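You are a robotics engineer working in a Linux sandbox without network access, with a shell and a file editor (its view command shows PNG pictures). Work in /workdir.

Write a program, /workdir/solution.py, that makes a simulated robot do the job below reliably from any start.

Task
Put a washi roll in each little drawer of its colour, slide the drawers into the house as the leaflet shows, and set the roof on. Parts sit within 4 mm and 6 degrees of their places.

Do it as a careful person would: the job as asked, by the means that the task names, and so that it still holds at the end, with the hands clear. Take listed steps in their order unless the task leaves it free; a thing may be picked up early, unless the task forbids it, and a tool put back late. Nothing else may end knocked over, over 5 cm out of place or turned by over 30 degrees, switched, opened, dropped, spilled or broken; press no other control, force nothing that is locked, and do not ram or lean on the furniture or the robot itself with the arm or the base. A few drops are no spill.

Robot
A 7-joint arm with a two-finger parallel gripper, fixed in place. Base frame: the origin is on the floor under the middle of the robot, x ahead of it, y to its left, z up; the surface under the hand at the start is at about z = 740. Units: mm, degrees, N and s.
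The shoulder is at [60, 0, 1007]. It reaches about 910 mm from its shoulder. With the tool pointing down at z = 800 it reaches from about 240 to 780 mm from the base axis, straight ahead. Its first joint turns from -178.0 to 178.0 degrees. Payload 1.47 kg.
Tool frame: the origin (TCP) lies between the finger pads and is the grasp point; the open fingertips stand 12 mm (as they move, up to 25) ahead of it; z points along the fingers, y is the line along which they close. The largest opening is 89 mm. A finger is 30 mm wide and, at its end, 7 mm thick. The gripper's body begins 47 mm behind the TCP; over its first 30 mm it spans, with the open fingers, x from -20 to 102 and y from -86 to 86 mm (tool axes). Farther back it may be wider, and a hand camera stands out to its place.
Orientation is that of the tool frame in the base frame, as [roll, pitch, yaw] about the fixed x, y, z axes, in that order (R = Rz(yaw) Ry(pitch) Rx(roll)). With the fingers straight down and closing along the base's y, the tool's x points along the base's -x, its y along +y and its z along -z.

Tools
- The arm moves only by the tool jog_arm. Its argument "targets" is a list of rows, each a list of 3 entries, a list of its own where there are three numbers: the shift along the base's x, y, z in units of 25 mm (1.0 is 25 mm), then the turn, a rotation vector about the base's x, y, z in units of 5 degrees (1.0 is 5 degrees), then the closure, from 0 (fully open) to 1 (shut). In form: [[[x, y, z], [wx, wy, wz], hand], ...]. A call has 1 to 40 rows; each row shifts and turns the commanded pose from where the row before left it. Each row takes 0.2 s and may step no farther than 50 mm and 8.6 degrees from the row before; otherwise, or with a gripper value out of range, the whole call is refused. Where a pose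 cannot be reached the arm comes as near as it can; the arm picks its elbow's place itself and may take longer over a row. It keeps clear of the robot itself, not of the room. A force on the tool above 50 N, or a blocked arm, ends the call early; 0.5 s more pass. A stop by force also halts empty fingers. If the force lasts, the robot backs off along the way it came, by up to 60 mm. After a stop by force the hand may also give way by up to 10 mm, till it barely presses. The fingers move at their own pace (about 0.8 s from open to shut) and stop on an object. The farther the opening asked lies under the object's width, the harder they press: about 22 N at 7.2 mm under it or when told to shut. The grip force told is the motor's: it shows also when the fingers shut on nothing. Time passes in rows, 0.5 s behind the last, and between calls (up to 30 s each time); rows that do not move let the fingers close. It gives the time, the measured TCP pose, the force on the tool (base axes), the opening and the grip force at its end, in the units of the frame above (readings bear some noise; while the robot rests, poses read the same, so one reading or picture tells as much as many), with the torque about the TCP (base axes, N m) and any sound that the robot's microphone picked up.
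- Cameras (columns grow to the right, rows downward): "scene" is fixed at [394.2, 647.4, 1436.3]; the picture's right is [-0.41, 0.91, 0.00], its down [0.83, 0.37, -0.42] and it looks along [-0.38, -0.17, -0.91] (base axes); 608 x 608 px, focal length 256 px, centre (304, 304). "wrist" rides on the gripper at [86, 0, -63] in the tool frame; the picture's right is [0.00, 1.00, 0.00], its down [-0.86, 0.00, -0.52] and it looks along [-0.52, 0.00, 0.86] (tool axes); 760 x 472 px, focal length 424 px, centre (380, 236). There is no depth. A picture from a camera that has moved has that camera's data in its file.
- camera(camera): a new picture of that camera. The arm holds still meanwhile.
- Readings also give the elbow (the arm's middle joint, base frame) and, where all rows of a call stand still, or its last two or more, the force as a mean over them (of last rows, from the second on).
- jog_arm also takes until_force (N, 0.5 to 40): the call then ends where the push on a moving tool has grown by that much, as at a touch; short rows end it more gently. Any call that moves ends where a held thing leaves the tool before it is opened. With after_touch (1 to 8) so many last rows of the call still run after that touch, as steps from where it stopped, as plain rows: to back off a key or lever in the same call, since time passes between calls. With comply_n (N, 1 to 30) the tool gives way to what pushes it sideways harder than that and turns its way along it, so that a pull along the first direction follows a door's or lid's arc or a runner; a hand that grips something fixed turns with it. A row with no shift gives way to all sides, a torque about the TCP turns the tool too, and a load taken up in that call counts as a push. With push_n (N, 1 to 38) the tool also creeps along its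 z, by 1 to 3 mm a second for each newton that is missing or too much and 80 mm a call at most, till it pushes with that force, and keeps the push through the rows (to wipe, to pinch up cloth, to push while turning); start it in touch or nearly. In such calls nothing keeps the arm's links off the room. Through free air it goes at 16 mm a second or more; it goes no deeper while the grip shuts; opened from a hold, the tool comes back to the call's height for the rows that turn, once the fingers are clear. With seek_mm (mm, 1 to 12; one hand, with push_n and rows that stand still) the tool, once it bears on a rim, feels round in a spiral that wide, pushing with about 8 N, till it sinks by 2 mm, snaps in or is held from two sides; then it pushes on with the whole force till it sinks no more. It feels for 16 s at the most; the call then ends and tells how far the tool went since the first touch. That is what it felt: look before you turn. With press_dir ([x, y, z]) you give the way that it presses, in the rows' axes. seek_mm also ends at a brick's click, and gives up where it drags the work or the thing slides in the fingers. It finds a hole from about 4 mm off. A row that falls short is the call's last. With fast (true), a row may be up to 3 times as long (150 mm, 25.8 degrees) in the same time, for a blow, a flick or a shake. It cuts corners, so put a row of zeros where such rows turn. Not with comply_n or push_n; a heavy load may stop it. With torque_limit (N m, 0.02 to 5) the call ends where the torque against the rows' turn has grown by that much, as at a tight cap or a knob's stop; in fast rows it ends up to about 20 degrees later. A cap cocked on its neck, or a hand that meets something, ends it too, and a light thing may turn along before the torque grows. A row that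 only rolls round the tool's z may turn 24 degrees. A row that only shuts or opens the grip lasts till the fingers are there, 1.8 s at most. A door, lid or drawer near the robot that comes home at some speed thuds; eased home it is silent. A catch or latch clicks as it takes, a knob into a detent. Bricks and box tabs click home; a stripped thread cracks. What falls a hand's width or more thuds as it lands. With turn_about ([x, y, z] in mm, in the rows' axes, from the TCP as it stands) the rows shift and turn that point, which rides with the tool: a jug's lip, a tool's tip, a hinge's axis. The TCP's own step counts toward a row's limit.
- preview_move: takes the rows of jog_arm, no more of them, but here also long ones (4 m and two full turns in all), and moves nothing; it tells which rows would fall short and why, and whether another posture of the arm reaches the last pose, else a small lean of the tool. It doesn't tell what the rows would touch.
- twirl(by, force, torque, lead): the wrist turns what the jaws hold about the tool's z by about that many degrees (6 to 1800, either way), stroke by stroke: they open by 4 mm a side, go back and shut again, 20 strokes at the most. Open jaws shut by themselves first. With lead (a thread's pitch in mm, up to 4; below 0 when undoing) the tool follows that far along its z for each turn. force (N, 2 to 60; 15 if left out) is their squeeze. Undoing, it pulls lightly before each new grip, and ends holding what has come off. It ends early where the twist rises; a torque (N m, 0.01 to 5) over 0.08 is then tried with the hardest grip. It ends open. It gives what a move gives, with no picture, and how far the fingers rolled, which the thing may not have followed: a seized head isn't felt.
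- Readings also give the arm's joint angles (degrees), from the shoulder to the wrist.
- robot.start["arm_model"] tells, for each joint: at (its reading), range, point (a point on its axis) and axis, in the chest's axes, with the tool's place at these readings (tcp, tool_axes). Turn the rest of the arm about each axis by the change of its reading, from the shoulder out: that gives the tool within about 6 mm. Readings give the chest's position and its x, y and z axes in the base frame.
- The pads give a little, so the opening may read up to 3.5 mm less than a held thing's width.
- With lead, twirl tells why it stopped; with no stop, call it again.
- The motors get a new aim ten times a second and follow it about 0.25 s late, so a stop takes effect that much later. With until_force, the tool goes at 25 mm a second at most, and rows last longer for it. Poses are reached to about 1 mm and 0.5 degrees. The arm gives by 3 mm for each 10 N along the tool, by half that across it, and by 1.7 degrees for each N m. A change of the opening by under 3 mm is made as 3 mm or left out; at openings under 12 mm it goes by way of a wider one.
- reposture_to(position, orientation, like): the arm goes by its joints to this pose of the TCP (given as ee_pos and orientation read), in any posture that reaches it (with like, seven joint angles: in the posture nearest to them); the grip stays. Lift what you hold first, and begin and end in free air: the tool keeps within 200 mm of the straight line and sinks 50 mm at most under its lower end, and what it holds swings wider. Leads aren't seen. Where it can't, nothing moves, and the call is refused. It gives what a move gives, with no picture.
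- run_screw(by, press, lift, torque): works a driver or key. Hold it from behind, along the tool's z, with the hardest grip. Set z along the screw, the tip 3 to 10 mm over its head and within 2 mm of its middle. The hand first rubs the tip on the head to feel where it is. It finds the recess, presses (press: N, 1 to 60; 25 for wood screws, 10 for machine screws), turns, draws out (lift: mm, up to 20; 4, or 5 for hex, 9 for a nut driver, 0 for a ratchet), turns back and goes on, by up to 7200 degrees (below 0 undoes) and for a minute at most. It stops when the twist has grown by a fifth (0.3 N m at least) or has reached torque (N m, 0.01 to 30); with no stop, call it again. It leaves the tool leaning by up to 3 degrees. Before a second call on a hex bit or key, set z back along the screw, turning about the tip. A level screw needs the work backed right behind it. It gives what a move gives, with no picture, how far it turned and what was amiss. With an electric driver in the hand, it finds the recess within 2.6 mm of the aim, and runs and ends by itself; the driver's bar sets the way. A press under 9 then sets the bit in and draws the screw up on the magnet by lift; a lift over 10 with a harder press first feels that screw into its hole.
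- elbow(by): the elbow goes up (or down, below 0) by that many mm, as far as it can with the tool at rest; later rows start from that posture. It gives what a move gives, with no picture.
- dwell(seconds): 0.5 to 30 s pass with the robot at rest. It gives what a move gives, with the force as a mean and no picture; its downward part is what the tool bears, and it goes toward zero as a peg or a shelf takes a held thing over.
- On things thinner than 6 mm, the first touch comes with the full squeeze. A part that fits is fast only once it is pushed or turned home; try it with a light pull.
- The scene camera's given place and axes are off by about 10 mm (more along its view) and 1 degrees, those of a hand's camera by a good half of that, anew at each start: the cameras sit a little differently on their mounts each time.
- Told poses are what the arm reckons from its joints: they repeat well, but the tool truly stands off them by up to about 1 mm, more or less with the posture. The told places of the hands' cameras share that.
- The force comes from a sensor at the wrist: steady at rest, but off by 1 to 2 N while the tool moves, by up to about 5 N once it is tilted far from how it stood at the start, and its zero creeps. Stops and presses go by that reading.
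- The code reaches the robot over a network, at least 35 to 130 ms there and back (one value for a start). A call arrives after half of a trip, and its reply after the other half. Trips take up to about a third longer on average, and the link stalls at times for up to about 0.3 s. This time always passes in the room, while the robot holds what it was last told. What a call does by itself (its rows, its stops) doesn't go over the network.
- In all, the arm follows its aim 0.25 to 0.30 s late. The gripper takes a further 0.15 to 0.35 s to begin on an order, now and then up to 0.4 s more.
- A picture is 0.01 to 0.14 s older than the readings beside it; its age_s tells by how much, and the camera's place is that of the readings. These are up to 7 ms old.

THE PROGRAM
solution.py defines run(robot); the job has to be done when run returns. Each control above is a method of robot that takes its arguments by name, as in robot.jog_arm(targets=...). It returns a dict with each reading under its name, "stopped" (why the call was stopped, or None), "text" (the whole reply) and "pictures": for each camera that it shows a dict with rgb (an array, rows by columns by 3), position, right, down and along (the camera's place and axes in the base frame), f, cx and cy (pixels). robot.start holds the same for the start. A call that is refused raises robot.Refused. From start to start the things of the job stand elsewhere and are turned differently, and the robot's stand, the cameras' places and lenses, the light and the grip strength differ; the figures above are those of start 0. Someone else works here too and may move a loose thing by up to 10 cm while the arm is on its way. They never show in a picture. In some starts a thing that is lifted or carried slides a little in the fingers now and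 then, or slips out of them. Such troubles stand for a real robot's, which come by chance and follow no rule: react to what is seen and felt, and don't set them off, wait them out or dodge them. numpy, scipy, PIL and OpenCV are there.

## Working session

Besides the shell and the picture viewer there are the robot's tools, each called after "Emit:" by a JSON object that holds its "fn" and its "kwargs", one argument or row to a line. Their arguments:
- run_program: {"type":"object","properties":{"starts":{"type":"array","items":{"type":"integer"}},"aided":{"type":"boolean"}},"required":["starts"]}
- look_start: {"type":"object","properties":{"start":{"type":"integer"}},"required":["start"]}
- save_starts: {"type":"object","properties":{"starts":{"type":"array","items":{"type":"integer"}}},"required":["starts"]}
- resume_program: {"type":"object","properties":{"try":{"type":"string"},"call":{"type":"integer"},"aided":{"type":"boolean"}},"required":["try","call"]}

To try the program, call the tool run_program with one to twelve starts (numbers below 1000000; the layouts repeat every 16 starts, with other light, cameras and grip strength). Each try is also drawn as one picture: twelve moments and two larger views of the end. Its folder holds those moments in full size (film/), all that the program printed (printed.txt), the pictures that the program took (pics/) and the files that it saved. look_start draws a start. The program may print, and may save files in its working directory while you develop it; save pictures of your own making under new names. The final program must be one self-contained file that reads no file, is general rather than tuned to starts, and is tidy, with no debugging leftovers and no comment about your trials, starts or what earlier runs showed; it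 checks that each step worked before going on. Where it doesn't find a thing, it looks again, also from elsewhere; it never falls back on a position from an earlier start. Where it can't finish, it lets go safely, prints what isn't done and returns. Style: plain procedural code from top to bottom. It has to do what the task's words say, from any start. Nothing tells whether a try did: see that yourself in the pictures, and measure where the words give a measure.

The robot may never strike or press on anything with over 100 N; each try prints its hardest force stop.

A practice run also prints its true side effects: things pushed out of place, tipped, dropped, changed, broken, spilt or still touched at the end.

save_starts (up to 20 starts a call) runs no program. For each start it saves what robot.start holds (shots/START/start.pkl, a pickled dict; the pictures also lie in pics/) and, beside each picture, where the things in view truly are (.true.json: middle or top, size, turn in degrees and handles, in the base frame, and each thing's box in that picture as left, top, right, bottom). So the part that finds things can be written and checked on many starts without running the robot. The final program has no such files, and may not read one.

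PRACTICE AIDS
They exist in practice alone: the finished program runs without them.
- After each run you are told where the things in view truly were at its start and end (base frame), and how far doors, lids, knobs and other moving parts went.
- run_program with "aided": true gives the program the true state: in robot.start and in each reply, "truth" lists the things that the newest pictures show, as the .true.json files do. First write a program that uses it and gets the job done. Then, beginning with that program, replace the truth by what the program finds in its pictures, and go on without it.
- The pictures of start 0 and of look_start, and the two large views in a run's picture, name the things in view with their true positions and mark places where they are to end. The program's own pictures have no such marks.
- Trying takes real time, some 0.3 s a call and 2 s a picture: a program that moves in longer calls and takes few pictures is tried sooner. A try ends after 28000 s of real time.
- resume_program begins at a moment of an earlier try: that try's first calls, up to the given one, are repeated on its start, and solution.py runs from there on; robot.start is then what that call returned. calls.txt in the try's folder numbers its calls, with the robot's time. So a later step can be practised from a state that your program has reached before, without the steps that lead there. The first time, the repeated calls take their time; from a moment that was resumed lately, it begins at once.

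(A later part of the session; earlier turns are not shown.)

```bash
cd /workdir/dev && cat build.sh && cat p1_geo.py p2_fit.py
```

```text
#!/bin/bash
cd /workdir/dev; cat p[0-9]_*.py > sol.py
if [ "$1" = dbg ]; then cat sol.py $2 dbg.py > ../solution.py; fi
if [ "$1" = final ]; then cp sol.py ../solution.py; fi
python -c "import sol"
"""Put a washi roll into each drawer, slide the drawers into the house, set the roof on.

Everything is found with the wrist camera, by fitting edge models of the parts to its pictures.
Poses are 4 x 4 matrices in the base frame (mm, degrees). A part's origin is the middle of its
foot, and its front faces its own -y.
"""
import itertools

import cv2
import numpy as np
from numpy.linalg import inv, norm
from scipy.spatial.transform import Rotation

TABLE = 740.0
SHOULDER = np.array([60.0, 0.0, 1007.0])
COLOURS = ("teal", "yellow", "pink")
X, Y, Z = np.eye(3)


# ---------------------------------------------------------------- poses

def shift(x, y=None, z=None):
    pose = np.eye(4)
    pose[:3, 3] = x if y is None else (x, y, z)
    return pose


def turn(vector):
    pose = np.eye(4)
    pose[:3, :3] = Rotation.from_rotvec(vector, degrees=True).as_matrix()
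    return pose


def turn_of(pose):
    return Rotation.from_matrix(pose[:3, :3]).as_rotvec(degrees=True)


def raised(pose, height):
    return shift(0, 0, height) @ pose


def at(pose, points):
    return np.asarray(points) @ pose[:3, :3].T + pose[:3, 3]


def wrap(angle):
    return (angle + 180) % 360 - 180


def yaw_of(pose):
    return np.degrees(np.arctan2(pose[1, 0], pose[0, 0]))


def lean_of(pose):
    return np.degrees(np.arccos(np.clip(pose[2, 2], -1, 1)))


def bearing(point):
    return np.degrees(np.arctan2(point[1] - SHOULDER[1], point[0] - SHOULDER[0]))


def radius(point):
    return norm(point[:2] - SHOULDER[:2])


def polar(r, angle, z):
    a = np.radians(angle)
    return np.array([SHOULDER[0] + r * np.cos(a), SHOULDER[1] + r * np.sin(a), z])


def pointing_down(yaw, pitch=0.0):
    """Tool turn with the camera's side towards yaw and the fingers swung that way by pitch."""
    return turn(yaw * Z) @ turn(180 * X) @ turn(pitch * Y)


# ---------------------------------------------------------------- models of the parts

BRIGHT = np.array([0.33, 0.33, 0.33])
NONE = np.zeros(3)
TINT = {"teal": np.array([-1.0, 0.5, 0.5]), "yellow": np.array([0.4, 0.6, -1.0]),
        "pink": np.array([0.6, -1.0, 0.4]), "red": np.array([1.0, -0.7, -0.3]),
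        "cream": np.array([-0.4, 0.3, 0.6])}
CELL_PITCH = (45.2, 25.2)
CELL_FLOOR = 14.0
HOUSE_FACE = -26.2
HOUSE_TOP = 89.6
SHEET = shift(0, 0, 7) @ turn(60 * X)


def edge(a, b, face, other, outline, inner, step):
    """Rows of: point, direction into its face, the normals of that face and of the one beyond,
    and the colour change expected towards the face at an outline and within the part."""
    a, b = np.array(a, float), np.array(b, float)
    count = max(1, round(norm(b - a) / step))
    inward = np.cross(face, b - a) / norm(b - a)
    margin = 0.25 if count > 1 else 0
    return [[a + (b - a) * (k + 0.5 + margin) / (count + 2 * margin), inward, face, other, outline, inner]
            for k in range(count)]


def marking(corners, face, change, step):
    """The border of a patch on a face; the corners run anticlockwise round it."""
    return [row for a, b in zip(corners, np.roll(corners, -1, 0))
            for row in edge(a, b, face, face, NONE, change, step)]


def prism(corners, height, top, side, step, rim=BRIGHT):
    """The edges of an upright convex prism."""
    rows, up = [], height * Z
    sides = np.roll(corners, -1, 0) - corners
    out = np.cross(sides, Z) / norm(sides, axis=1, keepdims=True)
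    for i, (a, b) in enumerate(zip(corners, corners + sides)):
        rows += edge(a + up, b + up, Z, out[i], top, rim, step)
        rows += edge(b + up, a + up, out[i], Z, side, NONE, step)
        rows += edge(a, b, out[i], -Z, side, NONE, step)
        rows += edge(a + up, a, out[i], out[i - 1], side, NONE, step)
        rows += edge(b, b + up, out[i], out[(i + 1) % len(out)], side, NONE, step)
    return rows


def oblong(x, y, z):
    return np.array([[-x, -y, z], [x, -y, z], [x, y, z], [-x, y, z]], float)


def circle(r, z):
    a = np.arange(32) * np.pi / 16
    return np.column_stack([np.cos(a), np.sin(a), 0 * a]) * r / np.cos(np.pi / 32) + z * Z


def drawer_edges(colour):
    tint = TINT[colour]
    return prism(oblong(21, 25, 0), 22, tint, tint, 3) + marking(oblong(19, 23, 22), Z, -BRIGHT, 3)


def core_edges(colour):
    """The white ring that a roll's core shows on top."""
    return marking(circle(10.5, 15), Z, BRIGHT - TINT[colour], 3) + marking(circle(8.8, 15), Z, -BRIGHT, 3)


def roll_edges(colour):
    return prism(circle(15, 0), 15, TINT[colour], TINT[colour], 3) + core_edges(colour)


def house_edges():
    rows = prism(oblong(68.8, 26.2, CELL_FLOOR), HOUSE_TOP - CELL_FLOOR, TINT["cream"], NONE, 4)
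    for a, b in zip(oblong(68.8, 26.2, 0), np.roll(oblong(68.8, 26.2, 0), -1, 0)):
        out = np.cross(b - a, Z) / norm(b - a)
        rows += edge(a, b, out, -Z, TINT["red"], NONE, 4)
        if out[1] > -0.5:
            rows += edge(b + CELL_FLOOR * Z, a + CELL_FLOOR * Z, out, out, NONE, TINT["red"], 4)
    for row, column in itertools.product(range(3), range(3)):
        cell = shift((column - 1) * CELL_PITCH[0], HOUSE_FACE, CELL_FLOOR + row * CELL_PITCH[1] + 11.6)
        corners = at(cell @ turn(90 * X), oblong(21.6, 11.6, 0))
        for a, b in zip(corners[1:], np.roll(corners, -1, 0)[1:]):
            rows += edge(a, b, -Y, -Y, NONE, -BRIGHT, 5)
    return rows


def roof_edges():
    rows = []
    for end in (np.eye(4), turn(180 * Z)):
        eave, far_eave, far_ridge, ridge = at(end, [[76.8, -28.6, 0], [76.8, 28.6, 0], [0, 28.6, 51.5], [0, -28.6, 51.5]])
        slope, back_slope, gable = at(end, [[0.557, 0, 0.83], [-0.557, 0, 0.83], -Y])
        for a, b, other, inner in ((eave, far_eave, -Z, NONE), (far_eave, far_ridge, -gable, TINT["red"]),
                                   (far_ridge, ridge, back_slope, NONE), (ridge, eave, gable, TINT["red"])):
            rows += edge(a, b, slope, other, TINT["red"], inner, 4)
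    return rows


def leaflet_edges():
    corners, face = at(SHEET @ shift(0, 148.5, 0), oblong(210, 148.5, 0)), SHEET[:3, 2]
    return [row for a, b in zip(corners, np.roll(corners, -1, 0))
            for row in edge(a, b, face, -face, TINT["cream"], NONE, 12)]


def box(x0, x1, y0, y1, z0, z1):
    """A box as the matrix that maps the cube from -1 to 1 onto it."""
    low, high = np.array([x0, y0, z0]), np.array([x1, y1, z1])
    return shift((low + high) / 2) @ np.diag([*((high - low) / 2), 1])


EDGES = {("house", "cream"): house_edges(), ("roof", "red"): roof_edges(), ("leaflet", "cream"): leaflet_edges(),
         **{(kind, colour): edges(colour) for colour in COLOURS
            for kind, edges in (("drawer", drawer_edges), ("roll", roll_edges), ("core", core_edges))}}
EDGES = {name: np.array(rows) for name, rows in EDGES.items()}
BOXES = {"drawer": np.array([box(-21, 21, -25, 25, 0, 22), box(-5.5, 5.5, -36, -25, 5.5, 16.5)]),
         "roll": np.array([turn(a * Z) @ box(-14.5, 14.5, -4, 4, 0, 15) for a in (0, 45, 90, 135)]),
         "house": np.array([box(-68.8, 68.8, -26.2, 26.2, 0, HOUSE_TOP), box(-44, 44, -23.5, 23.5, HOUSE_TOP, 97.7)]),
         "roof": np.array([turn(a * Z) @ shift(0, 0, 51.5) @ turn(33.85 * Y) @ box(0, 92, -28.6, 28.6, -4, -0.5)
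                           for a in (0, 180)] + [box(-36, 36, -28.6, 28.6, 0, 26)]),
         "leaflet": np.array([SHEET @ box(-210, 210, 0, 297, -6, 0), box(-210, 210, 0, 195, 0, 4)])}
NO_BOXES = BOXES["core"] = np.zeros((0, 4, 4))
WALLS = np.array([turn(a * Z) @ wall for a in (0, 180) for wall in (box(19, 21, -25, 25, 0, 22), box(-21, 21, 23, 25, 0, 22))])
MIDDLE = {"drawer": 11 * Z, "roll": 7.5 * Z, "core": 15 * Z, "house": 50 * Z, "roof": 22 * Z, "leaflet": at(SHEET, 148 * Y)}


def middle(thing):
    return at(thing["pose"], MIDDLE[thing["kind"]])


def boxes_of(thing, pose=None):
    return (thing["pose"] if pose is None else pose) @ BOXES[thing["kind"]]


# ---------------------------------------------------------------- fitting models to pictures

def make_view(picture, mount, fingers):
    """A picture with its camera's pose and the boxes of the fingers in front of it."""
    rgb = cv2.GaussianBlur(picture["rgb"].astype(np.float32), (0, 0), 0.7)
    told = shift(picture["position"])
    axes = np.column_stack([picture["right"], picture["down"], picture["along"]])
    told[:3, :3] = Rotation.from_matrix(axes).as_matrix()
    return {"rgb": rgb, "log": np.log(rgb + 12), "told": told, "pose": told @ mount, "fingers": fingers,
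            "f": picture["f"], "centre": np.array([picture["cx"], picture["cy"]]) - 0.5}


def in_picture(view, uv):
    return (np.abs(uv - view["centre"]) < view["centre"] - 3).all(-1)


def pixels(view, points):
    """Where points of the base frame lie in the picture."""
    q = at(inv(view["pose"]), points)
    return np.where(q[..., 2:] > 20, view["centre"] + view["f"] * q[..., :2] / np.maximum(q[..., 2:], 20), -99.0)


def sample(image, uv):
    """The image's values at the pixels uv (any shape), zero outside it."""
    flat = np.zeros(((uv[..., 0].size // 512 + 1) * 512, 2), np.float32)
    flat[:uv[..., 0].size] = uv.reshape(-1, 2)
    values = cv2.remap(image, flat.reshape(-1, 512, 2), None, cv2.INTER_LINEAR)
    return values.reshape(len(flat), -1)[:uv[..., 0].size].reshape(uv.shape[:-1] + image.shape[2:])


def in_sight(view, points, boxes):
    """Which points show in the picture, hidden neither by the fingers nor by these boxes."""
    shown = in_picture(view, pixels(view, points))
    if not shown.any():
        return shown
    for unit in inv(np.concatenate([boxes, view["fingers"]])):
        start = at(unit, points)
        ray = at(unit, view["pose"][:3, 3]) - start + 1e-9
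        size = 1 - 0.2 * norm(unit[:3, :3], axis=1)
        enter, leave = np.sort([(-size - start) / ray, (size - start) / ray], axis=0)
        shown &= leave.min(1) < np.maximum(enter.max(1), 0)
    return shown


def facing_edges(view, thing):
    """The thing's edge points on faces that the camera sees, and the colour change due at each."""
    rows = EDGES[thing["kind"], thing["colour"]]
    to_eye = at(inv(thing["pose"]), view["pose"][:3, 3]) - rows[:, 0]
    to_eye /= norm(to_eye, axis=1, keepdims=True)
    change = np.where(((to_eye * rows[:, 3]).sum(1) < 0)[:, None], rows[:, 4], rows[:, 5])
    keep = ((to_eye * rows[:, 2]).sum(1) > 0.05) & change.any(1)
    return rows[keep], change[keep]


def match_edges(view, thing, others, reach):
    """Pairs the thing's visible edge points with the picture's edges within reach (pixels).
    Gives the points, their normals in the picture, how far off the edge is, and which have one."""
    pose = thing["pose"]
    rows, change = facing_edges(view, thing)
    keep = in_sight(view, at(pose, rows[:, 0]), np.concatenate([boxes_of(thing), others]))
    rows, change = rows[keep], change[keep]
    points = at(pose, rows[:, 0])
    uv = pixels(view, points)
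    along = pixels(view, at(pose, rows[:, 0] + np.cross(rows[:, 1], rows[:, 2]))) - uv
    along /= norm(along, axis=1, keepdims=True) + 1e-9
    across = along[:, ::-1] * (1, -1)
    steps = np.arange(-reach - 1, reach + 1.1, 0.5)
    lines = uv[:, None] + steps[:, None] * across[:, None]
    profile = np.mean([sample(view["rgb"], lines + k * along[:, None]) for k in (-1, 0, 1)], axis=0)
    slope = norm(profile[:, 2:] - profile[:, :-2], axis=2)
    key = (np.log(profile + 12) * change[:, None]).sum(2)
    key, steps = (key[:, 2:] - key[:, :-2])[:, 1:-1], steps[2:-2]
    before, here, after = slope[:, :-2], slope[:, 1:-1], slope[:, 2:]
    peak = (here > before) & (here >= after) & (here > 1.5 + 0.02 * profile[:, 2:-2].mean(2)) & (key > 0.015)
    merit = np.where(peak, np.sqrt(np.abs(key)) * np.exp(-(steps / reach) ** 2), 0)
    best = np.arange(len(points)), merit.argmax(1)
    bend = np.minimum(before[best] - 2 * here[best] + after[best], -1e-6)
    return points, across, steps[best[1]] + 0.25 * (before[best] - after[best]) / bend, merit.any(1)


def pixel_rates(view, points, across):
    """How fast the points move along their normals in the picture as they move in the base frame."""
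    q = at(inv(view["pose"]), points)
    rates = np.column_stack([across, -(across * q[:, :2]).sum(1) / q[:, 2]]) * view["f"] / q[:, 2:]
    return rates @ view["pose"][:3, :3].T


def pose_rates(frame, points, rates):
    """The same for a shift and a turn of the points about this frame, in its axes."""
    rates = rates @ frame[:3, :3]
    return np.column_stack([rates, np.radians(np.cross(at(inv(frame), points), rates))])


def robust_step(rates, offsets, blur, strayed, spread, reach):
    """A least-squares step that discounts stray edges and is held by what is known beforehand."""
    step, stiffness = np.zeros(len(spread)), 1 / np.square(spread)
    for _ in range(4):
        weight = 1 / (1 + ((offsets - rates @ step) / (0.25 * reach)) ** 2) / (0.4 * blur) ** 2
        step = np.linalg.solve(rates.T * weight @ rates + np.diag(stiffness),
                               rates.T @ (weight * offsets) - stiffness * strayed)
    return step


def support(view, thing, others):
    """The share of the thing's visible edge points that lie on the picture's edges, and the share
    of its edge points that are visible."""
    offsets, found = match_edges(view, thing, others, 2)[2:]
    return (np.sum(found / (1 + (offsets / 0.9) ** 4)) / max(len(found), 25),
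            len(found) / max(len(facing_edges(view, thing)[0]), 1))


def fit(view, thing, others, spread, reaches=(7, 5, 3, 2, 1.5)):
    """The thing, moved till its edges lie on the picture's; spread tells how far each of its six
    coordinates may be off."""
    centre = shift(MIDDLE[thing["kind"]])
    fitted, strayed = dict(thing), np.zeros(6)
    for reach in reaches:
        points, across, offsets, found = match_edges(view, fitted, others, reach)
        rates = pose_rates(fitted["pose"] @ centre, points, pixel_rates(view, points, across))
        step = robust_step(rates[found], offsets[found], reach, strayed, spread, reach)
        fitted["pose"] = fitted["pose"] @ centre @ shift(step[:3]) @ turn(step[3:]) @ inv(centre)
        strayed += step
    fitted["support"], fitted["shown"] = support(view, fitted, others)
    return fitted


def fit_mount(views, house, mount):
    """The camera's offset from its told place that makes all views agree on one house.
    Each view may also be off a little by itself, as the arm is in each posture. Gives the offset,
    the house's pose and each view's support."""
    house, slips = dict(house), np.zeros((len(views), 3))
    spread = np.r_[30, 30, 1.5, 0.05, 0.05, 10, 10, 10, 10, 1.5, 1.5, 1.5, np.full(slips.size, 0.15)]
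    strayed = np.r_[np.zeros(6), mount[:3, 3], turn_of(mount), slips.ravel()]
    for reach in (36, 30, 24, 20, 16, 12, 9, 7, 5, 4, 3, 2, 1.5, 1.5):
        all_rates, all_offsets = [], []
        for view, own in zip(views, np.eye(len(views))):
            view = dict(view, pose=shift(own @ slips) @ view["told"] @ mount)
            points, across, offsets, found = match_edges(view, house, NO_BOXES, reach)
            rates = pixel_rates(view, points, across)
            all_rates.append(np.hstack([pose_rates(house["pose"], points, rates),
                                        -pose_rates(view["pose"], points, rates), -np.kron(own, rates)])[found])
            all_offsets.append(offsets[found])
        step = robust_step(np.vstack(all_rates), np.concatenate(all_offsets), reach, strayed, spread, reach)
        house["pose"] = house["pose"] @ shift(step[:3]) @ turn(step[3:6])
        mount = mount @ shift(step[6:9]) @ turn(step[9:12])
        slips += step[12:].reshape(-1, 3)
        strayed += step
    return mount, house["pose"], [support(dict(view, pose=shift(slip) @ view["told"] @ mount), house, NO_BOXES)[0]
                                  for view, slip in zip(views, slips)]
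```

```bash
cd /workdir/dev && cat p3_find.py p4_move.py
```

```text
# ---------------------------------------------------------------- finding the parts

SEARCH = {"roll": (3, [0]), "drawer": (4, range(0, 180, 12)), "roof": (6, range(0, 180, 8)),
          "house": (7, range(0, 180, 9)), "leaflet": (16, range(-130, -49, 5))}
SPREAD = {"roll": (3, 3, 2, 8, 8, 0.01), "drawer": (3, 3, 2, 4, 4, 5), "roof": (4, 4, 2, 2, 2, 4),
          "house": (4, 4, 0.6, 0.1, 0.1, 3)}
UNCALIBRATED = (15, 15, 15, 1.5, 1.5, 5)


def coloured(view, colour):
    """A mask of the pixels that have this colour."""
    red, blue = (view["log"][..., k] - view["log"][..., 1] for k in (0, 2))
    if colour == "teal":
        return red < -0.35
    if colour == "yellow":
        return (blue < -0.45) & (red < 0.5)
    if colour == "pink":
        return (red + blue > 0.2) & (red < 0.7)
    if colour == "red":
        return red > 0.7
    return (blue > -0.2) & (np.abs(red) < 0.12) & (view["rgb"][..., 2] > 140)


def boxes_but(things, *left_out):
    return np.concatenate([NO_BOXES] + [boxes_of(t) for t in things
                                        if t["pose"] is not None and all(t is not other for other in left_out)])


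def outline_scores(view, thing, places, yaws, margin):
    """How well the thing's outline stands out when it is set upright at each place and yaw."""
    rows = EDGES[thing["kind"], thing["colour"]]
    rows = rows[rows[:, 4].any(1)][::2]
    outward = rows[:, 2] + rows[:, 3] - 0.5 * rows[:, 1]
    outward *= margin / norm(outward, axis=1, keepdims=True)
    scores = []
    for yaw in yaws:
        spin = turn(yaw * Z)
        points, face, beyond, out = (at(spin, v) for v in (rows[:, 0], rows[:, 2], rows[:, 3], outward))
        eye = view["pose"][:3, 3] - places
        outline = (eye @ face.T > (points * face).sum(1)) & (eye @ beyond.T < (points * beyond).sum(1))
        which, row = np.nonzero(outline)
        inside, outside = (pixels(view, places[which] + points[row] + k * out[row]) for k in (-1, 1))
        shown = in_picture(view, inside) & in_picture(view, outside)
        contrast = ((sample(view["log"], inside) - sample(view["log"], outside)) * rows[row, 4]).sum(1)
        scores.append(np.bincount(which, shown * np.clip(contrast / 0.22 - 0.15, 0, 1), len(places))
                      / np.bincount(which, shown + 0.25, len(places)).clip(1))
    return np.array(scores)


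def places_to_try(view, thing, others, step):
    """Places on the table where the picture has the thing's colour and no known thing hides it."""
    eye, level = view["pose"][:3, 3], TABLE + (0 if thing["kind"] in ("house", "leaflet") else 5)
    span = np.arange(-560, 561, step)
    places = np.array(np.meshgrid(eye[0] + span, eye[1] + span, level)).reshape(3, -1).T
    places = places[np.abs(norm(places[:, :2] - SHOULDER[:2], axis=1) - 550) < 400]
    probes = places + {"roll": 12, "drawer": 15, "roof": 35, "house": 95, "leaflet": 20}[thing["kind"]] * Z
    mask = coloured(view, thing["colour"]).astype(np.float32)
    width, share = {"roll": (25, 0.02), "drawer": (15, 0.3), "leaflet": (41, 0.05)}.get(thing["kind"], (21, 0.8))
    keep = sample(cv2.blur(mask, (width, width)), pixels(view, probes)) > share
    if thing["kind"] == "roll":
        ring = probes[:, None] + circle(12, 0)[::4]
        keep = sample(mask, pixels(view, ring)).mean(1) > 0.45
    return places[keep][in_sight(view, probes[keep], others)]


def best_fit(view, thing, others, spread=None):
    """A fit from the thing's pose and, where that fits poorly, from leaning poses near it."""
    spread = spread or SPREAD[thing["kind"]]
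    if spread == UNCALIBRATED:
        return fit(view, thing, others, spread, (24, 20, 16, 12, 9, 7, 5, 3, 2))
    best = fit(view, thing, others, spread)
    lean = {"roll": 18, "drawer": 10}.get(thing["kind"])
    if lean and best["support"] < 0.85 and best["shown"] > 0.3:
        top = shift(2 * MIDDLE[thing["kind"]])
        upright = shift(at(best["pose"], top[:3, 3])) @ turn(yaw_of(best["pose"]) * Z)
        for axis in (X, Y, -X, -Y):
            trial = fit(view, dict(thing, pose=upright @ turn(lean * axis) @ inv(top)), others, spread)
            best = trial if trial["support"] > best["support"] + 0.03 else best
    return best


def search(view, thing, others, spread=None):
    """The best place for such a thing in the picture, or None."""
    step, yaws = SEARCH[thing["kind"]]
    yaws = np.array(yaws) + (bearing(view["pose"][:3, 3]) if thing["kind"] == "leaflet" else 0)
    places = places_to_try(view, thing, others, step)
    if len(places) == 0:
        return None
    scores = outline_scores(view, thing, places, yaws, 0.8 * step)
    for _ in range(6 if thing["kind"] == "house" else 3):
        yaw, place = np.unravel_index(scores.argmax(), scores.shape)
        if scores[yaw, place] < 0.3:
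            return None
        near = places[place] + np.array(list(itertools.product(range(-3, 4), range(-3, 4), [0]))) * step / 3
        finer = yaws[yaw] + np.ptp(yaws) / len(yaws) * np.linspace(-1, 1, 7)
        k, n = np.unravel_index(outline_scores(view, thing, near, finer, 0.45 * step).argmax(), (7, 49))
        found = max((best_fit(view, dict(thing, pose=shift(near[n]) @ turn((finer[k] + end) * Z)), others, spread)
                     for end in ((0, 180) if thing["kind"] == "house" else (0,))), key=lambda t: t["support"])
        if found["support"] > 0.65 and found["shown"] > (0.35 if thing["kind"] == "leaflet" else 0.5):
            return found
        scores[:, norm(places - places[place], axis=1) < 5 * step] = 0
    return None


def knob_contrast(view, pose, others):
    """How much a knob stands out at this end of a drawer, or None if its place is hidden."""
    spots = [at(pose, [[x + dx, y, 13] for dx in (-3, -1, 1, 3) for y in (-34, -32, -30)]) for x in (0, -13, 13)]
    if not in_sight(view, spots[0], np.concatenate([pose @ BOXES["drawer"][:1], others])).all():
        return None
    knob, left, right = (sample(view["rgb"], pixels(view, points)) for points in spots)
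    wooden = np.mean((knob[:, 0] > 1.08 * knob[:, 1]) & (knob[:, 1] > 1.1 * knob[:, 2]) & (knob[:, 1] < 2 * knob[:, 2]))
    return wooden * min(norm(knob - side.mean(0), axis=1).mean() for side in (left, right))


def face_knob_forward(view, drawer, others):
    """Weighs up which end has the knob, and turns the drawer's pose round if it is the other."""
    weight = (150 / norm(middle(drawer) - view["pose"][:3, 3])) ** 2
    for sign, end in ((1, np.eye(4)), (-1, turn(180 * Z))):
        contrast = knob_contrast(view, drawer["pose"] @ end, others)
        if contrast is not None:
            drawer["knob"] += sign * weight * (min(contrast, 40) - 14)
    if drawer["knob"] < 0:
        drawer["pose"], drawer["knob"] = drawer["pose"] @ turn(180 * Z), -drawer["knob"]


def still_there(view, thing, others):
    """Whether the thing's colour shows where it was last seen."""
    kind = thing["kind"]
    probes = at(thing["pose"], circle({"roll": 12.5}.get(kind, 16), {"house": 95}.get(kind, 2 * MIDDLE[kind][2])))
    probes = probes[in_sight(view, probes, others)]
    return len(probes) < 16 or sample(coloured(view, thing["colour"]).astype(np.float32), pixels(view, probes)).mean() > 0.7


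def follow(things):
    """Moves the things that are held or lie in others along with what bears them."""
    for thing in things:
        if thing["parent"] is not None:
            thing["pose"] = None if thing["parent"]["pose"] is None else thing["parent"]["pose"] @ thing["seat"]


def borne_by(things, bearer):
    direct = [thing for thing in things if thing["parent"] is bearer]
    return direct + [thing for one in direct for thing in borne_by(things, one)]


def attach(thing, parent, pose):
    thing.update(pose=pose, parent=parent, seat=None if parent is None else inv(parent["pose"]) @ pose)


def lose(thing, things):
    thing.update(last=thing["pose"], pose=None, parent=None)
    follow(things)


def update_things(view, things):
    """Checks all loose things that the picture should show, and looks for those that are missing."""
    loose = [t for t in things if t["parent"] is None]
    for thing in loose:
        thing["seen"] = False
        if thing["pose"] is None or thing["kind"] == "leaflet":
            continue
        others = boxes_but(things, thing, *[t for t in things if t["parent"] is thing and t["kind"] == "roll"])
        agreed, shown = support(view, thing, others)
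        distance = norm(middle(thing) - view["pose"][:3, 3])
        if shown < 0.3 or distance > 600:
            continue
        if agreed > 0.6 and (shown < 0.5 or distance > 1.4 * thing["distance"]):
            thing["seen"] = True
            continue
        fitted = best_fit(view, thing, others)
        if fitted["support"] > 0.62 and fitted["shown"] > 0.3:
            thing.update(pose=fitted["pose"], seen=True, distance=distance)
        elif not still_there(view, thing, others) or (shown > 0.6 and distance < 250):
            lose(thing, things)
    follow(things)
    for name in dict.fromkeys((t["kind"], t["colour"]) for t in loose if t["kind"] != "leaflet"):
        missing = [t for t in loose if t["pose"] is None and (t["kind"], t["colour"]) == name]
        while missing:
            found = search(view, missing[0], boxes_but(things))
            if found is None or any(t["pose"] is not None and norm(middle(t) - middle(found)) < 22 for t in things):
                break
            thing = missing.pop(np.argmin([1e3 if t["last"] is None else norm(t["last"][:3, 3] - middle(found))
                                           for t in missing]))
            if thing["last"] is not None and thing["last"][:3, 1] @ found["pose"][:3, 1] < 0:
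                found["pose"] = found["pose"] @ turn(180 * Z)
            thing.update(pose=found["pose"], seen=True, knob=0.0, distance=norm(middle(found) - view["pose"][:3, 3]))
            follow(things)
    for thing in loose:
        if thing["seen"] and thing["kind"] == "drawer":
            face_knob_forward(view, thing, boxes_but(things, thing))
    follow(things)


def read_pattern(view, leaflet):
    """The drawers' colours in the leaflet's picture of the finished house, by row from the bottom
    and by column from the left, or None if they don't come out as three of each colour."""
    pattern = {}
    for row, column in itertools.product(range(3), range(3)):
        patch = [[-64.5 + 29.5 * column + dx, 40.5 + 14.7 * row - 5.6 * column - 0.19 * dx + dy, 0]
                 for dx in (-10, -8, -6, 6, 8, 10) for dy in (-3, 0, 3)]
        patch = at(leaflet["pose"] @ SHEET, patch)
        keys = [np.median(sample(view["log"], pixels(view, patch)) @ TINT[colour]) for colour in COLOURS]
        pattern[row, column] = COLOURS[np.argmax(keys)] if max(keys) > 0.1 and in_sight(view, patch, NO_BOXES).all() else None
    return pattern if all(list(pattern.values()).count(colour) == 3 for colour in COLOURS) else None


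def list_things():
    names = [("leaflet", "cream"), ("house", "cream"), ("roof", "red")]
    names += [(kind, colour) for kind in ("drawer", "roll") for colour in COLOURS for _ in range(3)]
    return [{"kind": kind, "colour": colour, "pose": None, "last": None, "parent": None, "seat": None,
             "seen": False, "distance": np.inf, "knob": 0.0} for kind, colour in names]


# ---------------------------------------------------------------- moving the arm

CRUISE = 905.0
WIDEST = 88.8
DOWN = turn(180 * X)
LENS = np.array([86.4, 0.0, -62.6])
SIGHT = np.array([-0.518, 0.0, 0.856])
TABLE_TOP = box(-1500, 1500, -1500, 1500, 600, TABLE)[None]
PALM = [box(-22, 22, -52, 52, -75, -47), box(-37, 37, -52, 52, -140, -75), box(-55, -25, -20, 20, -125, -75),
        box(68, 104, -18, 18, -90, -45), box(30, 85, -10, 10, -135, -85), box(-50, 50, -62, 62, -300, -140)]


def tips_ahead(opening):
    """How far the fingertips stand ahead of the TCP; they swing forward as they close."""
    return np.sqrt(55 ** 2 - (opening / 2 - 9) ** 2) - 29.8


def finger_boxes(opening):
    tip, pad = tips_ahead(opening), opening / 2
    finger = [box(-15, 15, pad, pad + 7.7, tip - 18, tip), box(-15, 15, pad, pad + 13.5, tip - 45, tip - 18),
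              box(-15, 15, pad, pad + 28, tip - 60, tip - 45), box(-15, 15, 0, pad + 42, -70, tip - 60)]
    return np.array(finger + [turn(180 * Z) @ part for part in finger])


def hand_boxes(opening):
    return np.concatenate([PALM, finger_boxes(opening)])


def gap(these, those):
    """The room between two sets of boxes, up to 50 mm; below zero they overlap."""
    apart = these[:, None, :3, 3] - those[None, :, :3, 3]
    sizes = [norm(boxes[:, :3, :3], axis=(1, 2)) for boxes in (these, those)]
    i, j = np.nonzero(norm(apart, axis=2) < sizes[0][:, None] + sizes[1] + 50)
    a, b = these[i, :3, :3].swapaxes(1, 2), those[j, :3, :3].swapaxes(1, 2)
    axes = np.concatenate([a, b, np.cross(a[:, :, None], b[:, None]).reshape(-1, 9, 3)], axis=1)
    axes /= norm(axes, axis=2, keepdims=True) + 1e-9
    extent = np.abs(axes @ np.concatenate([a, b], axis=1).swapaxes(1, 2)).sum(2)
    return (np.abs((axes * apart[i, j][:, None]).sum(2)) - extent).max(1).min(initial=50)


def room(rig, pose, opening, *left_out):
    """The room that the hand, with what it holds, has from all other things at this pose."""
    held = borne_by(rig["things"], rig["hand"])
    load = inv(rig["hand"]["pose"]) @ boxes_but(held)
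    return gap(pose @ np.concatenate([hand_boxes(opening), load]),
               np.concatenate([TABLE_TOP, boxes_but(rig["things"], *held, *left_out)]))


def reach_left(pose):
    """How much farther from the shoulder the wrist could be."""
    along = pose[:3, 2]
    flange = pose[:3, 3] - 247 * along - SHOULDER
    across = flange - (flange @ along) * along
    return 632 - norm(flange - 76 * across / norm(across))


def require(condition, trouble):
    if not condition:
        raise RuntimeError(trouble)


def name_of(thing):
    return thing["kind"] if thing["colour"] not in COLOURS else f"{thing['colour']} {thing['kind']}"


def load_of(rig):
    return next((thing for thing in rig["things"] if thing["parent"] is rig["hand"]), None)


def note(rig, reply):
    """Takes in the robot's readings."""
    pose = shift(reply["ee_pos"])
    pose[:3, :3] = Rotation.from_euler("xyz", reply["orientation"], degrees=True).as_matrix()
    rig["reply"], rig["hand"]["pose"] = reply, pose
    follow(rig["things"])
    load = load_of(rig)
    if load and (reply["opening"] < rig["width"] - 5.5 or "left the tool" in str(reply["stopped"])):
        lose(load, rig["things"])
        require(False, f"the {name_of(load)} slipped out of the fingers")


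def rows_through(rig, poses):
    return [[list((b - a)[:3, 3] / 25), list(turn_of(b @ inv(a)) / 5), rig["closure"]]
            for a, b in zip([rig["hand"]["pose"]] + poses, poses)]


def straight(start, goal, step):
    spin = turn_of(inv(start) @ goal)
    count = int(max(norm((goal - start)[:3, 3]) / step, 5 * norm(spin) / step)) + 1
    return [shift(u * (goal - start)[:3, 3]) @ start @ turn(u * spin) for u in np.arange(1, count + 1) / count]


def pass_through(rig, poses, **limits):
    """Runs through the poses and comes to rest; false if the arm was stopped or fell short."""
    for first in range(0, len(poses), 38):
        part = poses[first:first + 38]
        note(rig, rig["robot"].jog_arm(targets=rows_through(rig, part + part[-1:] * 2), **limits))
        if rig["reply"]["stopped"] or norm((rig["hand"]["pose"] - part[-1])[:3, 3]) > 6:
            return False
    return True


def glide(rig, *goals, step=20, **limits):
    """Moves on straight lines from goal to goal."""
    starts = (rig["hand"]["pose"],) + goals
    return pass_through(rig, [pose for a, b in zip(starts, goals) for pose in straight(a, b, step)], **limits)


def settle(rig, goal, point):
    """Brings the tool onto a pose so exactly that this point of the tool is where it should be."""
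    for _ in range(4):
        glide(rig, goal, step=3)
        error = inv(rig["hand"]["pose"]) @ goal
        if norm(at(error, point) - point) < 0.3 and norm(turn_of(error)) < 0.5:
            break


def set_fingers(rig, opening):
    closure = 1 - float(np.clip(opening / WIDEST, 0, 1))
    if closure != rig["closure"]:
        rig["closure"] = closure
        pass_through(rig, [rig["hand"]["pose"]] * 3)


def arm_coordinates(pose):
    """Radius, bearing and height of the tool, the roll of the wrist, and the tool's tilt in its own axes."""
    level = Rotation.from_matrix((pose @ DOWN)[:3, :3]).as_quat()
    yaw = np.degrees(2 * np.arctan2(level[2], level[3]))
    place = pose[:3, 3]
    return np.r_[radius(place), bearing(place), place[2], wrap(bearing(place) - yaw),
                 turn_of(DOWN @ turn(-yaw * Z) @ pose)[:2]]


def arm_pose(coordinates):
    """The pose at these coordinates, drawn in as far as it is out of reach."""
    r, angle, z, roll = coordinates[:4]
    pose = shift(polar(r, angle, z)) @ pointing_down(angle - roll) @ turn(np.r_[coordinates[4:], 0])
    while reach_left(pose) < 0 and r > 300:
        r -= 2
        pose[:3, 3] = polar(r, angle, z)
    return pose


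def sweep(start, corners, step):
    """Closely spaced poses from the start along a line of arm coordinates."""
    poses = [start]
    for a, b in zip(corners, corners[1:]):
        change = b - a
        length = max(norm([change[0], np.radians(change[1]) * max(a[0], b[0]), change[2]]),
                     4 * (abs(change[1] - change[3]) + norm(change[4:])))
        for u in np.linspace(0, 1, int(np.ceil(length / step - 0.01)) + 1)[1:]:
            poses += straight(poses[-1], arm_pose(a + u * change), 42)
    return poses[1:] or [start]


def over_table(rig, point, margin):
    return cv2.pointPolygonTest(rig["table"], (float(point[0]), float(point[1])), True) > margin


def detours(rig, start, end):
    """Ways past the house's corners that stay over the table, the shortest first."""
    corners = at(rig["house"]["pose"], oblong(130, 95, 0)) if rig["house"]["pose"] is not None else []
    ways = [way for count in range(3) for way in itertools.permutations([c for c in corners if over_table(rig, c, -15)], count)]
    return sorted(ways, key=lambda way: norm(np.diff([start, *way, end], axis=0)[:, :2], axis=1).sum())


def routes(rig, goal):
    """Ways to the goal, the best first. A load goes low and slowly, so that it falls softly if it
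    slips. The tool is tilted little while it rolls, so that the wrist doesn't flip over."""
    here, load = rig["hand"]["pose"], load_of(rig)
    step = 22 if load else 34
    start, end = arm_coordinates(here), arm_coordinates(goal)
    start[3] += 360 * round((rig["reply"]["joint angles"][6] - start[3]) / 360)
    rolls = sorted((roll for roll in end[3] + np.array([-360, 0, 360]) if abs(roll) < 192),
                   key=lambda roll: abs(roll - start[3]) + 20 * max(abs(roll) - 172, 0))
    if abs(rolls[0] - start[3]) < 25 and (norm((goal - here)[:3, 3]) < 130 or min(start[2], end[2]) > CRUISE):
        yield sweep(here, [start, np.r_[end[:3], rolls[0], end[4:]]], step)
    plans = [(CRUISE, (), r) for r in (None, 500, 420, 580)]
    if load:
        plans[:0] = [(TABLE + clear + start[2] - load["pose"][2, 3], way, None)
                     for clear in (42, 58) for way in detours(rig, here[:3, 3], goal[:3, 3])]
    for (height, way, r), end[3] in itertools.product(plans, rolls):
        legs = []
        for low in (start, end):
            high = np.r_[low[:2], height if load and height < CRUISE else max(low[2], height), low[3:]]
            upright = np.r_[r or low[0], high[1:4], low[4:] * min(1, 16 / (norm(low[4:]) + 1e-9))]
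            clear_of_mast = [np.r_[r, min(low[1], 95), high[2], np.clip(low[3], -150, 60), upright[4:]]] if r else []
            legs.append([low, high, upright] + clear_of_mast)
        between = [np.r_[radius(corner), bearing(corner), (legs[0][-1] * (1 - u) + legs[1][-1] * u)[2:]]
                   for corner, u in zip(way, np.linspace(0, 1, len(way) + 2)[1:])]
        yield sweep(here, legs[0] + between + legs[1][::-1], step)


def travel(rig, *goals):
    """Goes to the first of the goals to which there is a way that is clear of all known things and
    that the arm can follow. Gives that goal's number, or None."""
    opening = rig["reply"]["opening"]
    for number, goal in enumerate(goals):
        if reach_left(goal) < 0 or room(rig, goal, opening) < 2:
            continue
        margin = min(8, room(rig, rig["hand"]["pose"], opening) - 1, room(rig, goal, opening) - 1)
        clear = (poses for poses in routes(rig, goal) if all(room(rig, pose, opening) > margin for pose in poses))
        for poses in clear:
            outline = poses[::-(len(poses) // 40 + 1)][::-1]
            if "every row" in rig["robot"].preview_move(targets=rows_through(rig, outline))["text"]:
                require(pass_through(rig, poses), "the arm was stopped on its way")
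                return number
    return None


def aimed_at(target, yaw, pitch, distance):
    """The tool's pose from which the camera sees the target in the middle of its picture."""
    return shift(target) @ pointing_down(yaw, pitch) @ shift(-LENS - distance * SIGHT)
```

```bash
cd /workdir/dev && cat p5_look.py p6_hand.py
```

```text
# ---------------------------------------------------------------- looking round

def take_view(rig):
    fingers = rig["hand"]["pose"] @ finger_boxes(rig["reply"]["opening"] + (3.5 if rig["reply"]["grasp_force"] > 5 else 0))
    return make_view(rig["robot"].camera(camera="wrist")["pictures"]["wrist"], rig["mount"], fingers)


def look(rig):
    view = take_view(rig)
    update_things(view, rig["things"])
    return view


def overview(rig, angles, pitches, r=530):
    """Takes the camera high over the table to each bearing, and there to each pitch."""
    for k, angle in enumerate(dict.fromkeys(np.clip(angles, -110, 108))):
        for pitch in pitches[::(-1) ** k]:
            if travel(rig, aimed_at(polar(r, angle, 1160), angle, pitch, 0)) is not None:
                yield angle


def read_leaflet(rig):
    """Looks for the leaflet, faces it and reads which colour goes where."""
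    leaflet = rig["leaflet"]
    for _ in overview(rig, bearing(middle(rig["house"])) + np.array([10, 40, -20, 70, -50]), (70,)):
        found = search(take_view(rig), leaflet, NO_BOXES, UNCALIBRATED)
        for r in (530, 470) if found else ():
            place = polar(r, bearing(middle(found)), 1160)
            ahead = middle(found) - place
            pitch = np.degrees(np.arctan2(norm(ahead[:2]), -ahead[2])) + 26
            if travel(rig, aimed_at(place, bearing(place), pitch, 0)) is not None:
                view = take_view(rig)
                faced = search(view, leaflet, NO_BOXES, UNCALIBRATED)
                pattern = faced and faced["shown"] > 0.6 and read_pattern(view, faced)
                if pattern:
                    leaflet["pose"] = faced["pose"]
                    return pattern
    return None


def find_house(rig):
    start = bearing(rig["hand"]["pose"][:3, 3])
    for _ in overview(rig, start + np.array([0, 35, 70, -35, -70, -105, 105]), (22, 45)):
        found = search(take_view(rig), rig["house"], NO_BOXES, UNCALIBRATED)
        if found:
            rig["house"]["pose"] = found["pose"]
            return True
    return False


def calibrate(rig):
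    """Finds how the camera sits on its mount, and which side of the house is its front, from
    pictures of the house taken from all round."""
    house, views = rig["house"], []
    centre = middle(house)
    for roll, first_pitch in ((150, -15), (90, 20), (30, -15), (-30, 30), (-90, -15), (-150, 10)):
        poses = [aimed_at(centre, bearing(centre) - roll, pitch, 240) for pitch in range(first_pitch, 45, 10)]
        if travel(rig, *poses) is not None:
            views.append(take_view(rig))
    if len(views) < 4:
        return False
    guesses = [shift(*centre[:2], TABLE) @ turn((yaw_of(house["pose"]) + end) * Z) for end in (0, 180)]
    mount, pose, agreed = max((fit_mount(views, dict(house, pose=guess), rig["mount"]) for guess in guesses),
                              key=lambda result: np.mean(result[2]))
    if min(agreed) < 0.5 or np.mean(agreed) < 0.72:
        return False
    rig["mount"], rig["middle"] = mount, bearing(centre)
    house.update(pose=pose, distance=240)
    return True


def survey(rig, wanted):
    """Looks over the table, from ever new places, till all these things are found."""
    for r, offset in ((530, 0), (440, 17), (600, -12)):
        for _ in overview(rig, rig["middle"] + offset + np.array([-38, 0, 35, 70]), (45, 15), r):
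            look(rig)
            if all(thing["pose"] is not None for thing in wanted):
                return True
    return False


# ---------------------------------------------------------------- taking things and putting them down

HOVER = 65.0
HELD = {"roll": (1.5, 1.5, 1.5, 4, 4, 0.01), "drawer": (0.5, 0.5, 0.5, 1, 0.5, 0.5), "roof": (1.5, 1, 1.5, 1, 2, 1)}


def grasp_at(point, yaw, pitch, width, cost=0.0, slide=0.0, askew=0.0):
    """A grasp, with the fingertips' edge through the point of the thing: the tool's pose in the
    thing's frame, and the thing's in the tool's once the fingers have squared it up."""
    tool, square = (shift(point) @ pointing_down(yaw, pitch) @ turn(a * X) @ shift(slide, 0, -tips_ahead(width))
                    for a in (askew, 0))
    return {"tool": tool, "seat": inv(square), "width": width, "cost": cost + abs(pitch) / 8 + abs(askew) / 2,
            "span": width / np.cos(np.radians(askew)) + abs(askew) / 2}


ROLL_GRASPS = [grasp_at(7.5 * Z, yaw, pitch, 30, slide=slide) for yaw in range(0, 360, 15)
               for pitch, slide in ((0, 0), (12, 0), (-12, 0), (24, 5), (-24, -5), (34, 8))]
FRONT_GRASPS = [grasp_at((0, -22, 8), -90, pitch, 42, cost) for pitch, cost in ((-15, -4), (-8, -1.5), (0, 0))]
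DRAWER_GRASPS = [grasp_at((x, y, 7 + abs(pitch) / 5), yaw + end, pitch, width, cost)
                 for x, y, yaw, width, cost in ((0, 0, 90, 42, 0), (0, -18, 90, 42, 1), (0, 18, 90, 42, 1),
                                                (-22.5, 0, 0, 50, 4), (22.5, 0, 0, 50, 4))
                 for end in (0, 180) for pitch in (0, 12, -12, 24)]
ROOF_GRASPS = [grasp_at(22 * Z, yaw, pitch, 57.2, askew=askew) for yaw in (0, 180)
               for pitch in (0, 10, -10, 20, -20, 30) for askew in (0, 5, -5, 10, -10, 15, -15)]


def awkwardness(rig, tool, opening, *left_out):
    """How ill the hand would stand at this pose and above it; infinite if it can't."""
    reach = min(reach_left(tool), reach_left(raised(tool, HOVER)))
    lean = lean_of(tool @ DOWN)
    if reach < 2 or lean > 42:
        return np.inf
    free = gap(tool @ hand_boxes(opening), boxes_but(rig["things"], *left_out))
    if free < 2 or gap(tool @ hand_boxes(opening), TABLE_TOP) < 1.5:
        return np.inf
    roll = abs(arm_coordinates(tool)[3])
    return max(8 - free, 0) + lean / 10 + roll / 90 + max(roll - 150, 0) / 10 + max(15 - reach, 0) / 5


def easiest(rig, tools, opening, *left_out):
    ranked = sorted((awkwardness(rig, tool, opening, *left_out), k) for k, tool in enumerate(tools))
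    return [tools[k] for ill, k in ranked if ill < np.inf]


def with_contents(rig, thing):
    return [thing] + borne_by(rig["things"], thing)


def rank_grasps(rig, thing, grasps, serves, *left_out):
    """The grasps that the hand has room for and that serve the purpose, the best first."""
    ranked, left_out = [], with_contents(rig, thing) + list(left_out)
    for grasp in grasps:
        ill, opening = min((awkwardness(rig, thing["pose"] @ grasp["tool"], grasp["span"] + spare, *left_out) + cost,
                            grasp["span"] + spare) for spare, cost in ((14, 0), (7, 2)))
        if ill < np.inf:
            ranked.append(dict(grasp, cost=grasp["cost"] + ill, opening=opening))
    return list(itertools.islice((g for g in sorted(ranked, key=lambda g: g["cost"]) if serves(g["seat"])), 8))


def has_moved(thing, pose, by):
    return (thing["pose"] is None or norm(middle(thing) - middle(dict(thing, pose=pose))) > by
            or norm(turn_of(inv(pose) @ thing["pose"])) > 2 * by)


def find(rig, thing):
    """Makes sure that the thing's place is known: looks round where it last was, then everywhere."""
    if thing["pose"] is None and thing["last"] is not None:
        place = thing["last"][:3, 3]
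        for _ in overview(rig, [bearing(place)], (31, 20), np.clip(radius(place), 400, 600)):
            look(rig)
            if thing["pose"] is not None:
                break
    require(thing["pose"] is not None or survey(rig, [thing]), f"the {name_of(thing)} can't be found")


def let_go(rig, thing):
    """Opens the fingers a little and counts the thing as loose where it is."""
    attach(thing, None, thing["pose"])
    thing["distance"] = np.inf
    set_fingers(rig, rig["width"] + 8)


def check_hold(rig, thing):
    """Takes a picture and measures in it how the held thing sits in the fingers.
    A drawer gives in the grip, so its model is narrowed to the opening."""
    view, spread = take_view(rig), np.array(HELD[thing["kind"]])
    squeezed = thing["kind"] == "drawer" and rig["width"] == 42
    squeeze = np.diag([min(rig["reply"]["opening"] - 0.2, 42) / 42 if squeezed else 1, 1, 1, 1])
    model = dict(thing, pose=thing["pose"] @ squeeze)
    held = fit(view, model, NO_BOXES, spread)
    if held["support"] < 0.75:
        slid = fit(view, model, NO_BOXES, 6 * spread, (24, 18, 12, 9, 7, 5, 3, 2, 1.5))
        held = slid if slid["support"] > held["support"] + 0.05 else held
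    require(held["support"] > 0.5, f"the {name_of(thing)} doesn't sit right in the fingers")
    attach(thing, rig["hand"], held["pose"] @ inv(squeeze))
    follow(rig["things"])
    update_things(view, rig["things"])
    return view


def pick(rig, thing, grasps, serves):
    """Takes the thing and lifts it, checking on the way down that it still lies there."""
    find(rig, thing)
    ranked = rank_grasps(rig, thing, grasps, serves)
    number = travel(rig, *[raised(thing["pose"] @ grasp["tool"], HOVER) for grasp in ranked])
    require(number is not None, f"the {name_of(thing)} can't be taken as it lies")
    grasp = ranked[number]
    set_fingers(rig, grasp["opening"])
    for height in (HOVER if thing["kind"] == "roof" else 30, 0):
        planned = thing["pose"]
        look(rig)
        require(thing["seen"] and not has_moved(thing, planned, 8), f"the {name_of(thing)} isn't where it was")
        tool = thing["pose"] @ grasp["tool"]
        require(awkwardness(rig, tool, grasp["opening"] - 2, *with_contents(rig, thing)) < np.inf, "something is in the way")
        require(glide(rig, raised(tool, height), step=10, until_force=6), "the fingers met something")
    rig["width"] = grasp["width"]
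    set_fingers(rig, grasp["width"] - 8)
    require(abs(rig["reply"]["opening"] - grasp["width"] + 1) < 4, f"the fingers missed the {name_of(thing)}")
    attach(thing, rig["hand"], rig["hand"]["pose"] @ (grasp["seat"] if thing["kind"] == "roof" else
                                                     inv(rig["hand"]["pose"]) @ thing["pose"]))
    glide(rig, raised(rig["hand"]["pose"], 38), step=12)
    check_hold(rig, thing)


def come_above(rig, target, tools, height):
    """Carries the load to above the best of the tool poses that tools() gives, till a picture from
    there shows the target unmoved. Gives that pose as it is then."""
    load = load_of(rig)
    for _ in range(4):
        find(rig, target)
        planned = target["pose"]
        require(travel(rig, *[raised(tool, height) for tool in tools()[:8]]) is not None,
                f"the {name_of(target)} can't be reached with the {name_of(load)}")
        check_hold(rig, load)
        if target["seen"] and not has_moved(target, planned, 8) and tools():
            return min(tools(), key=lambda tool: norm(turn_of(inv(rig["hand"]["pose"]) @ tool)))
    require(False, f"the {name_of(target)} doesn't show where it should")
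```

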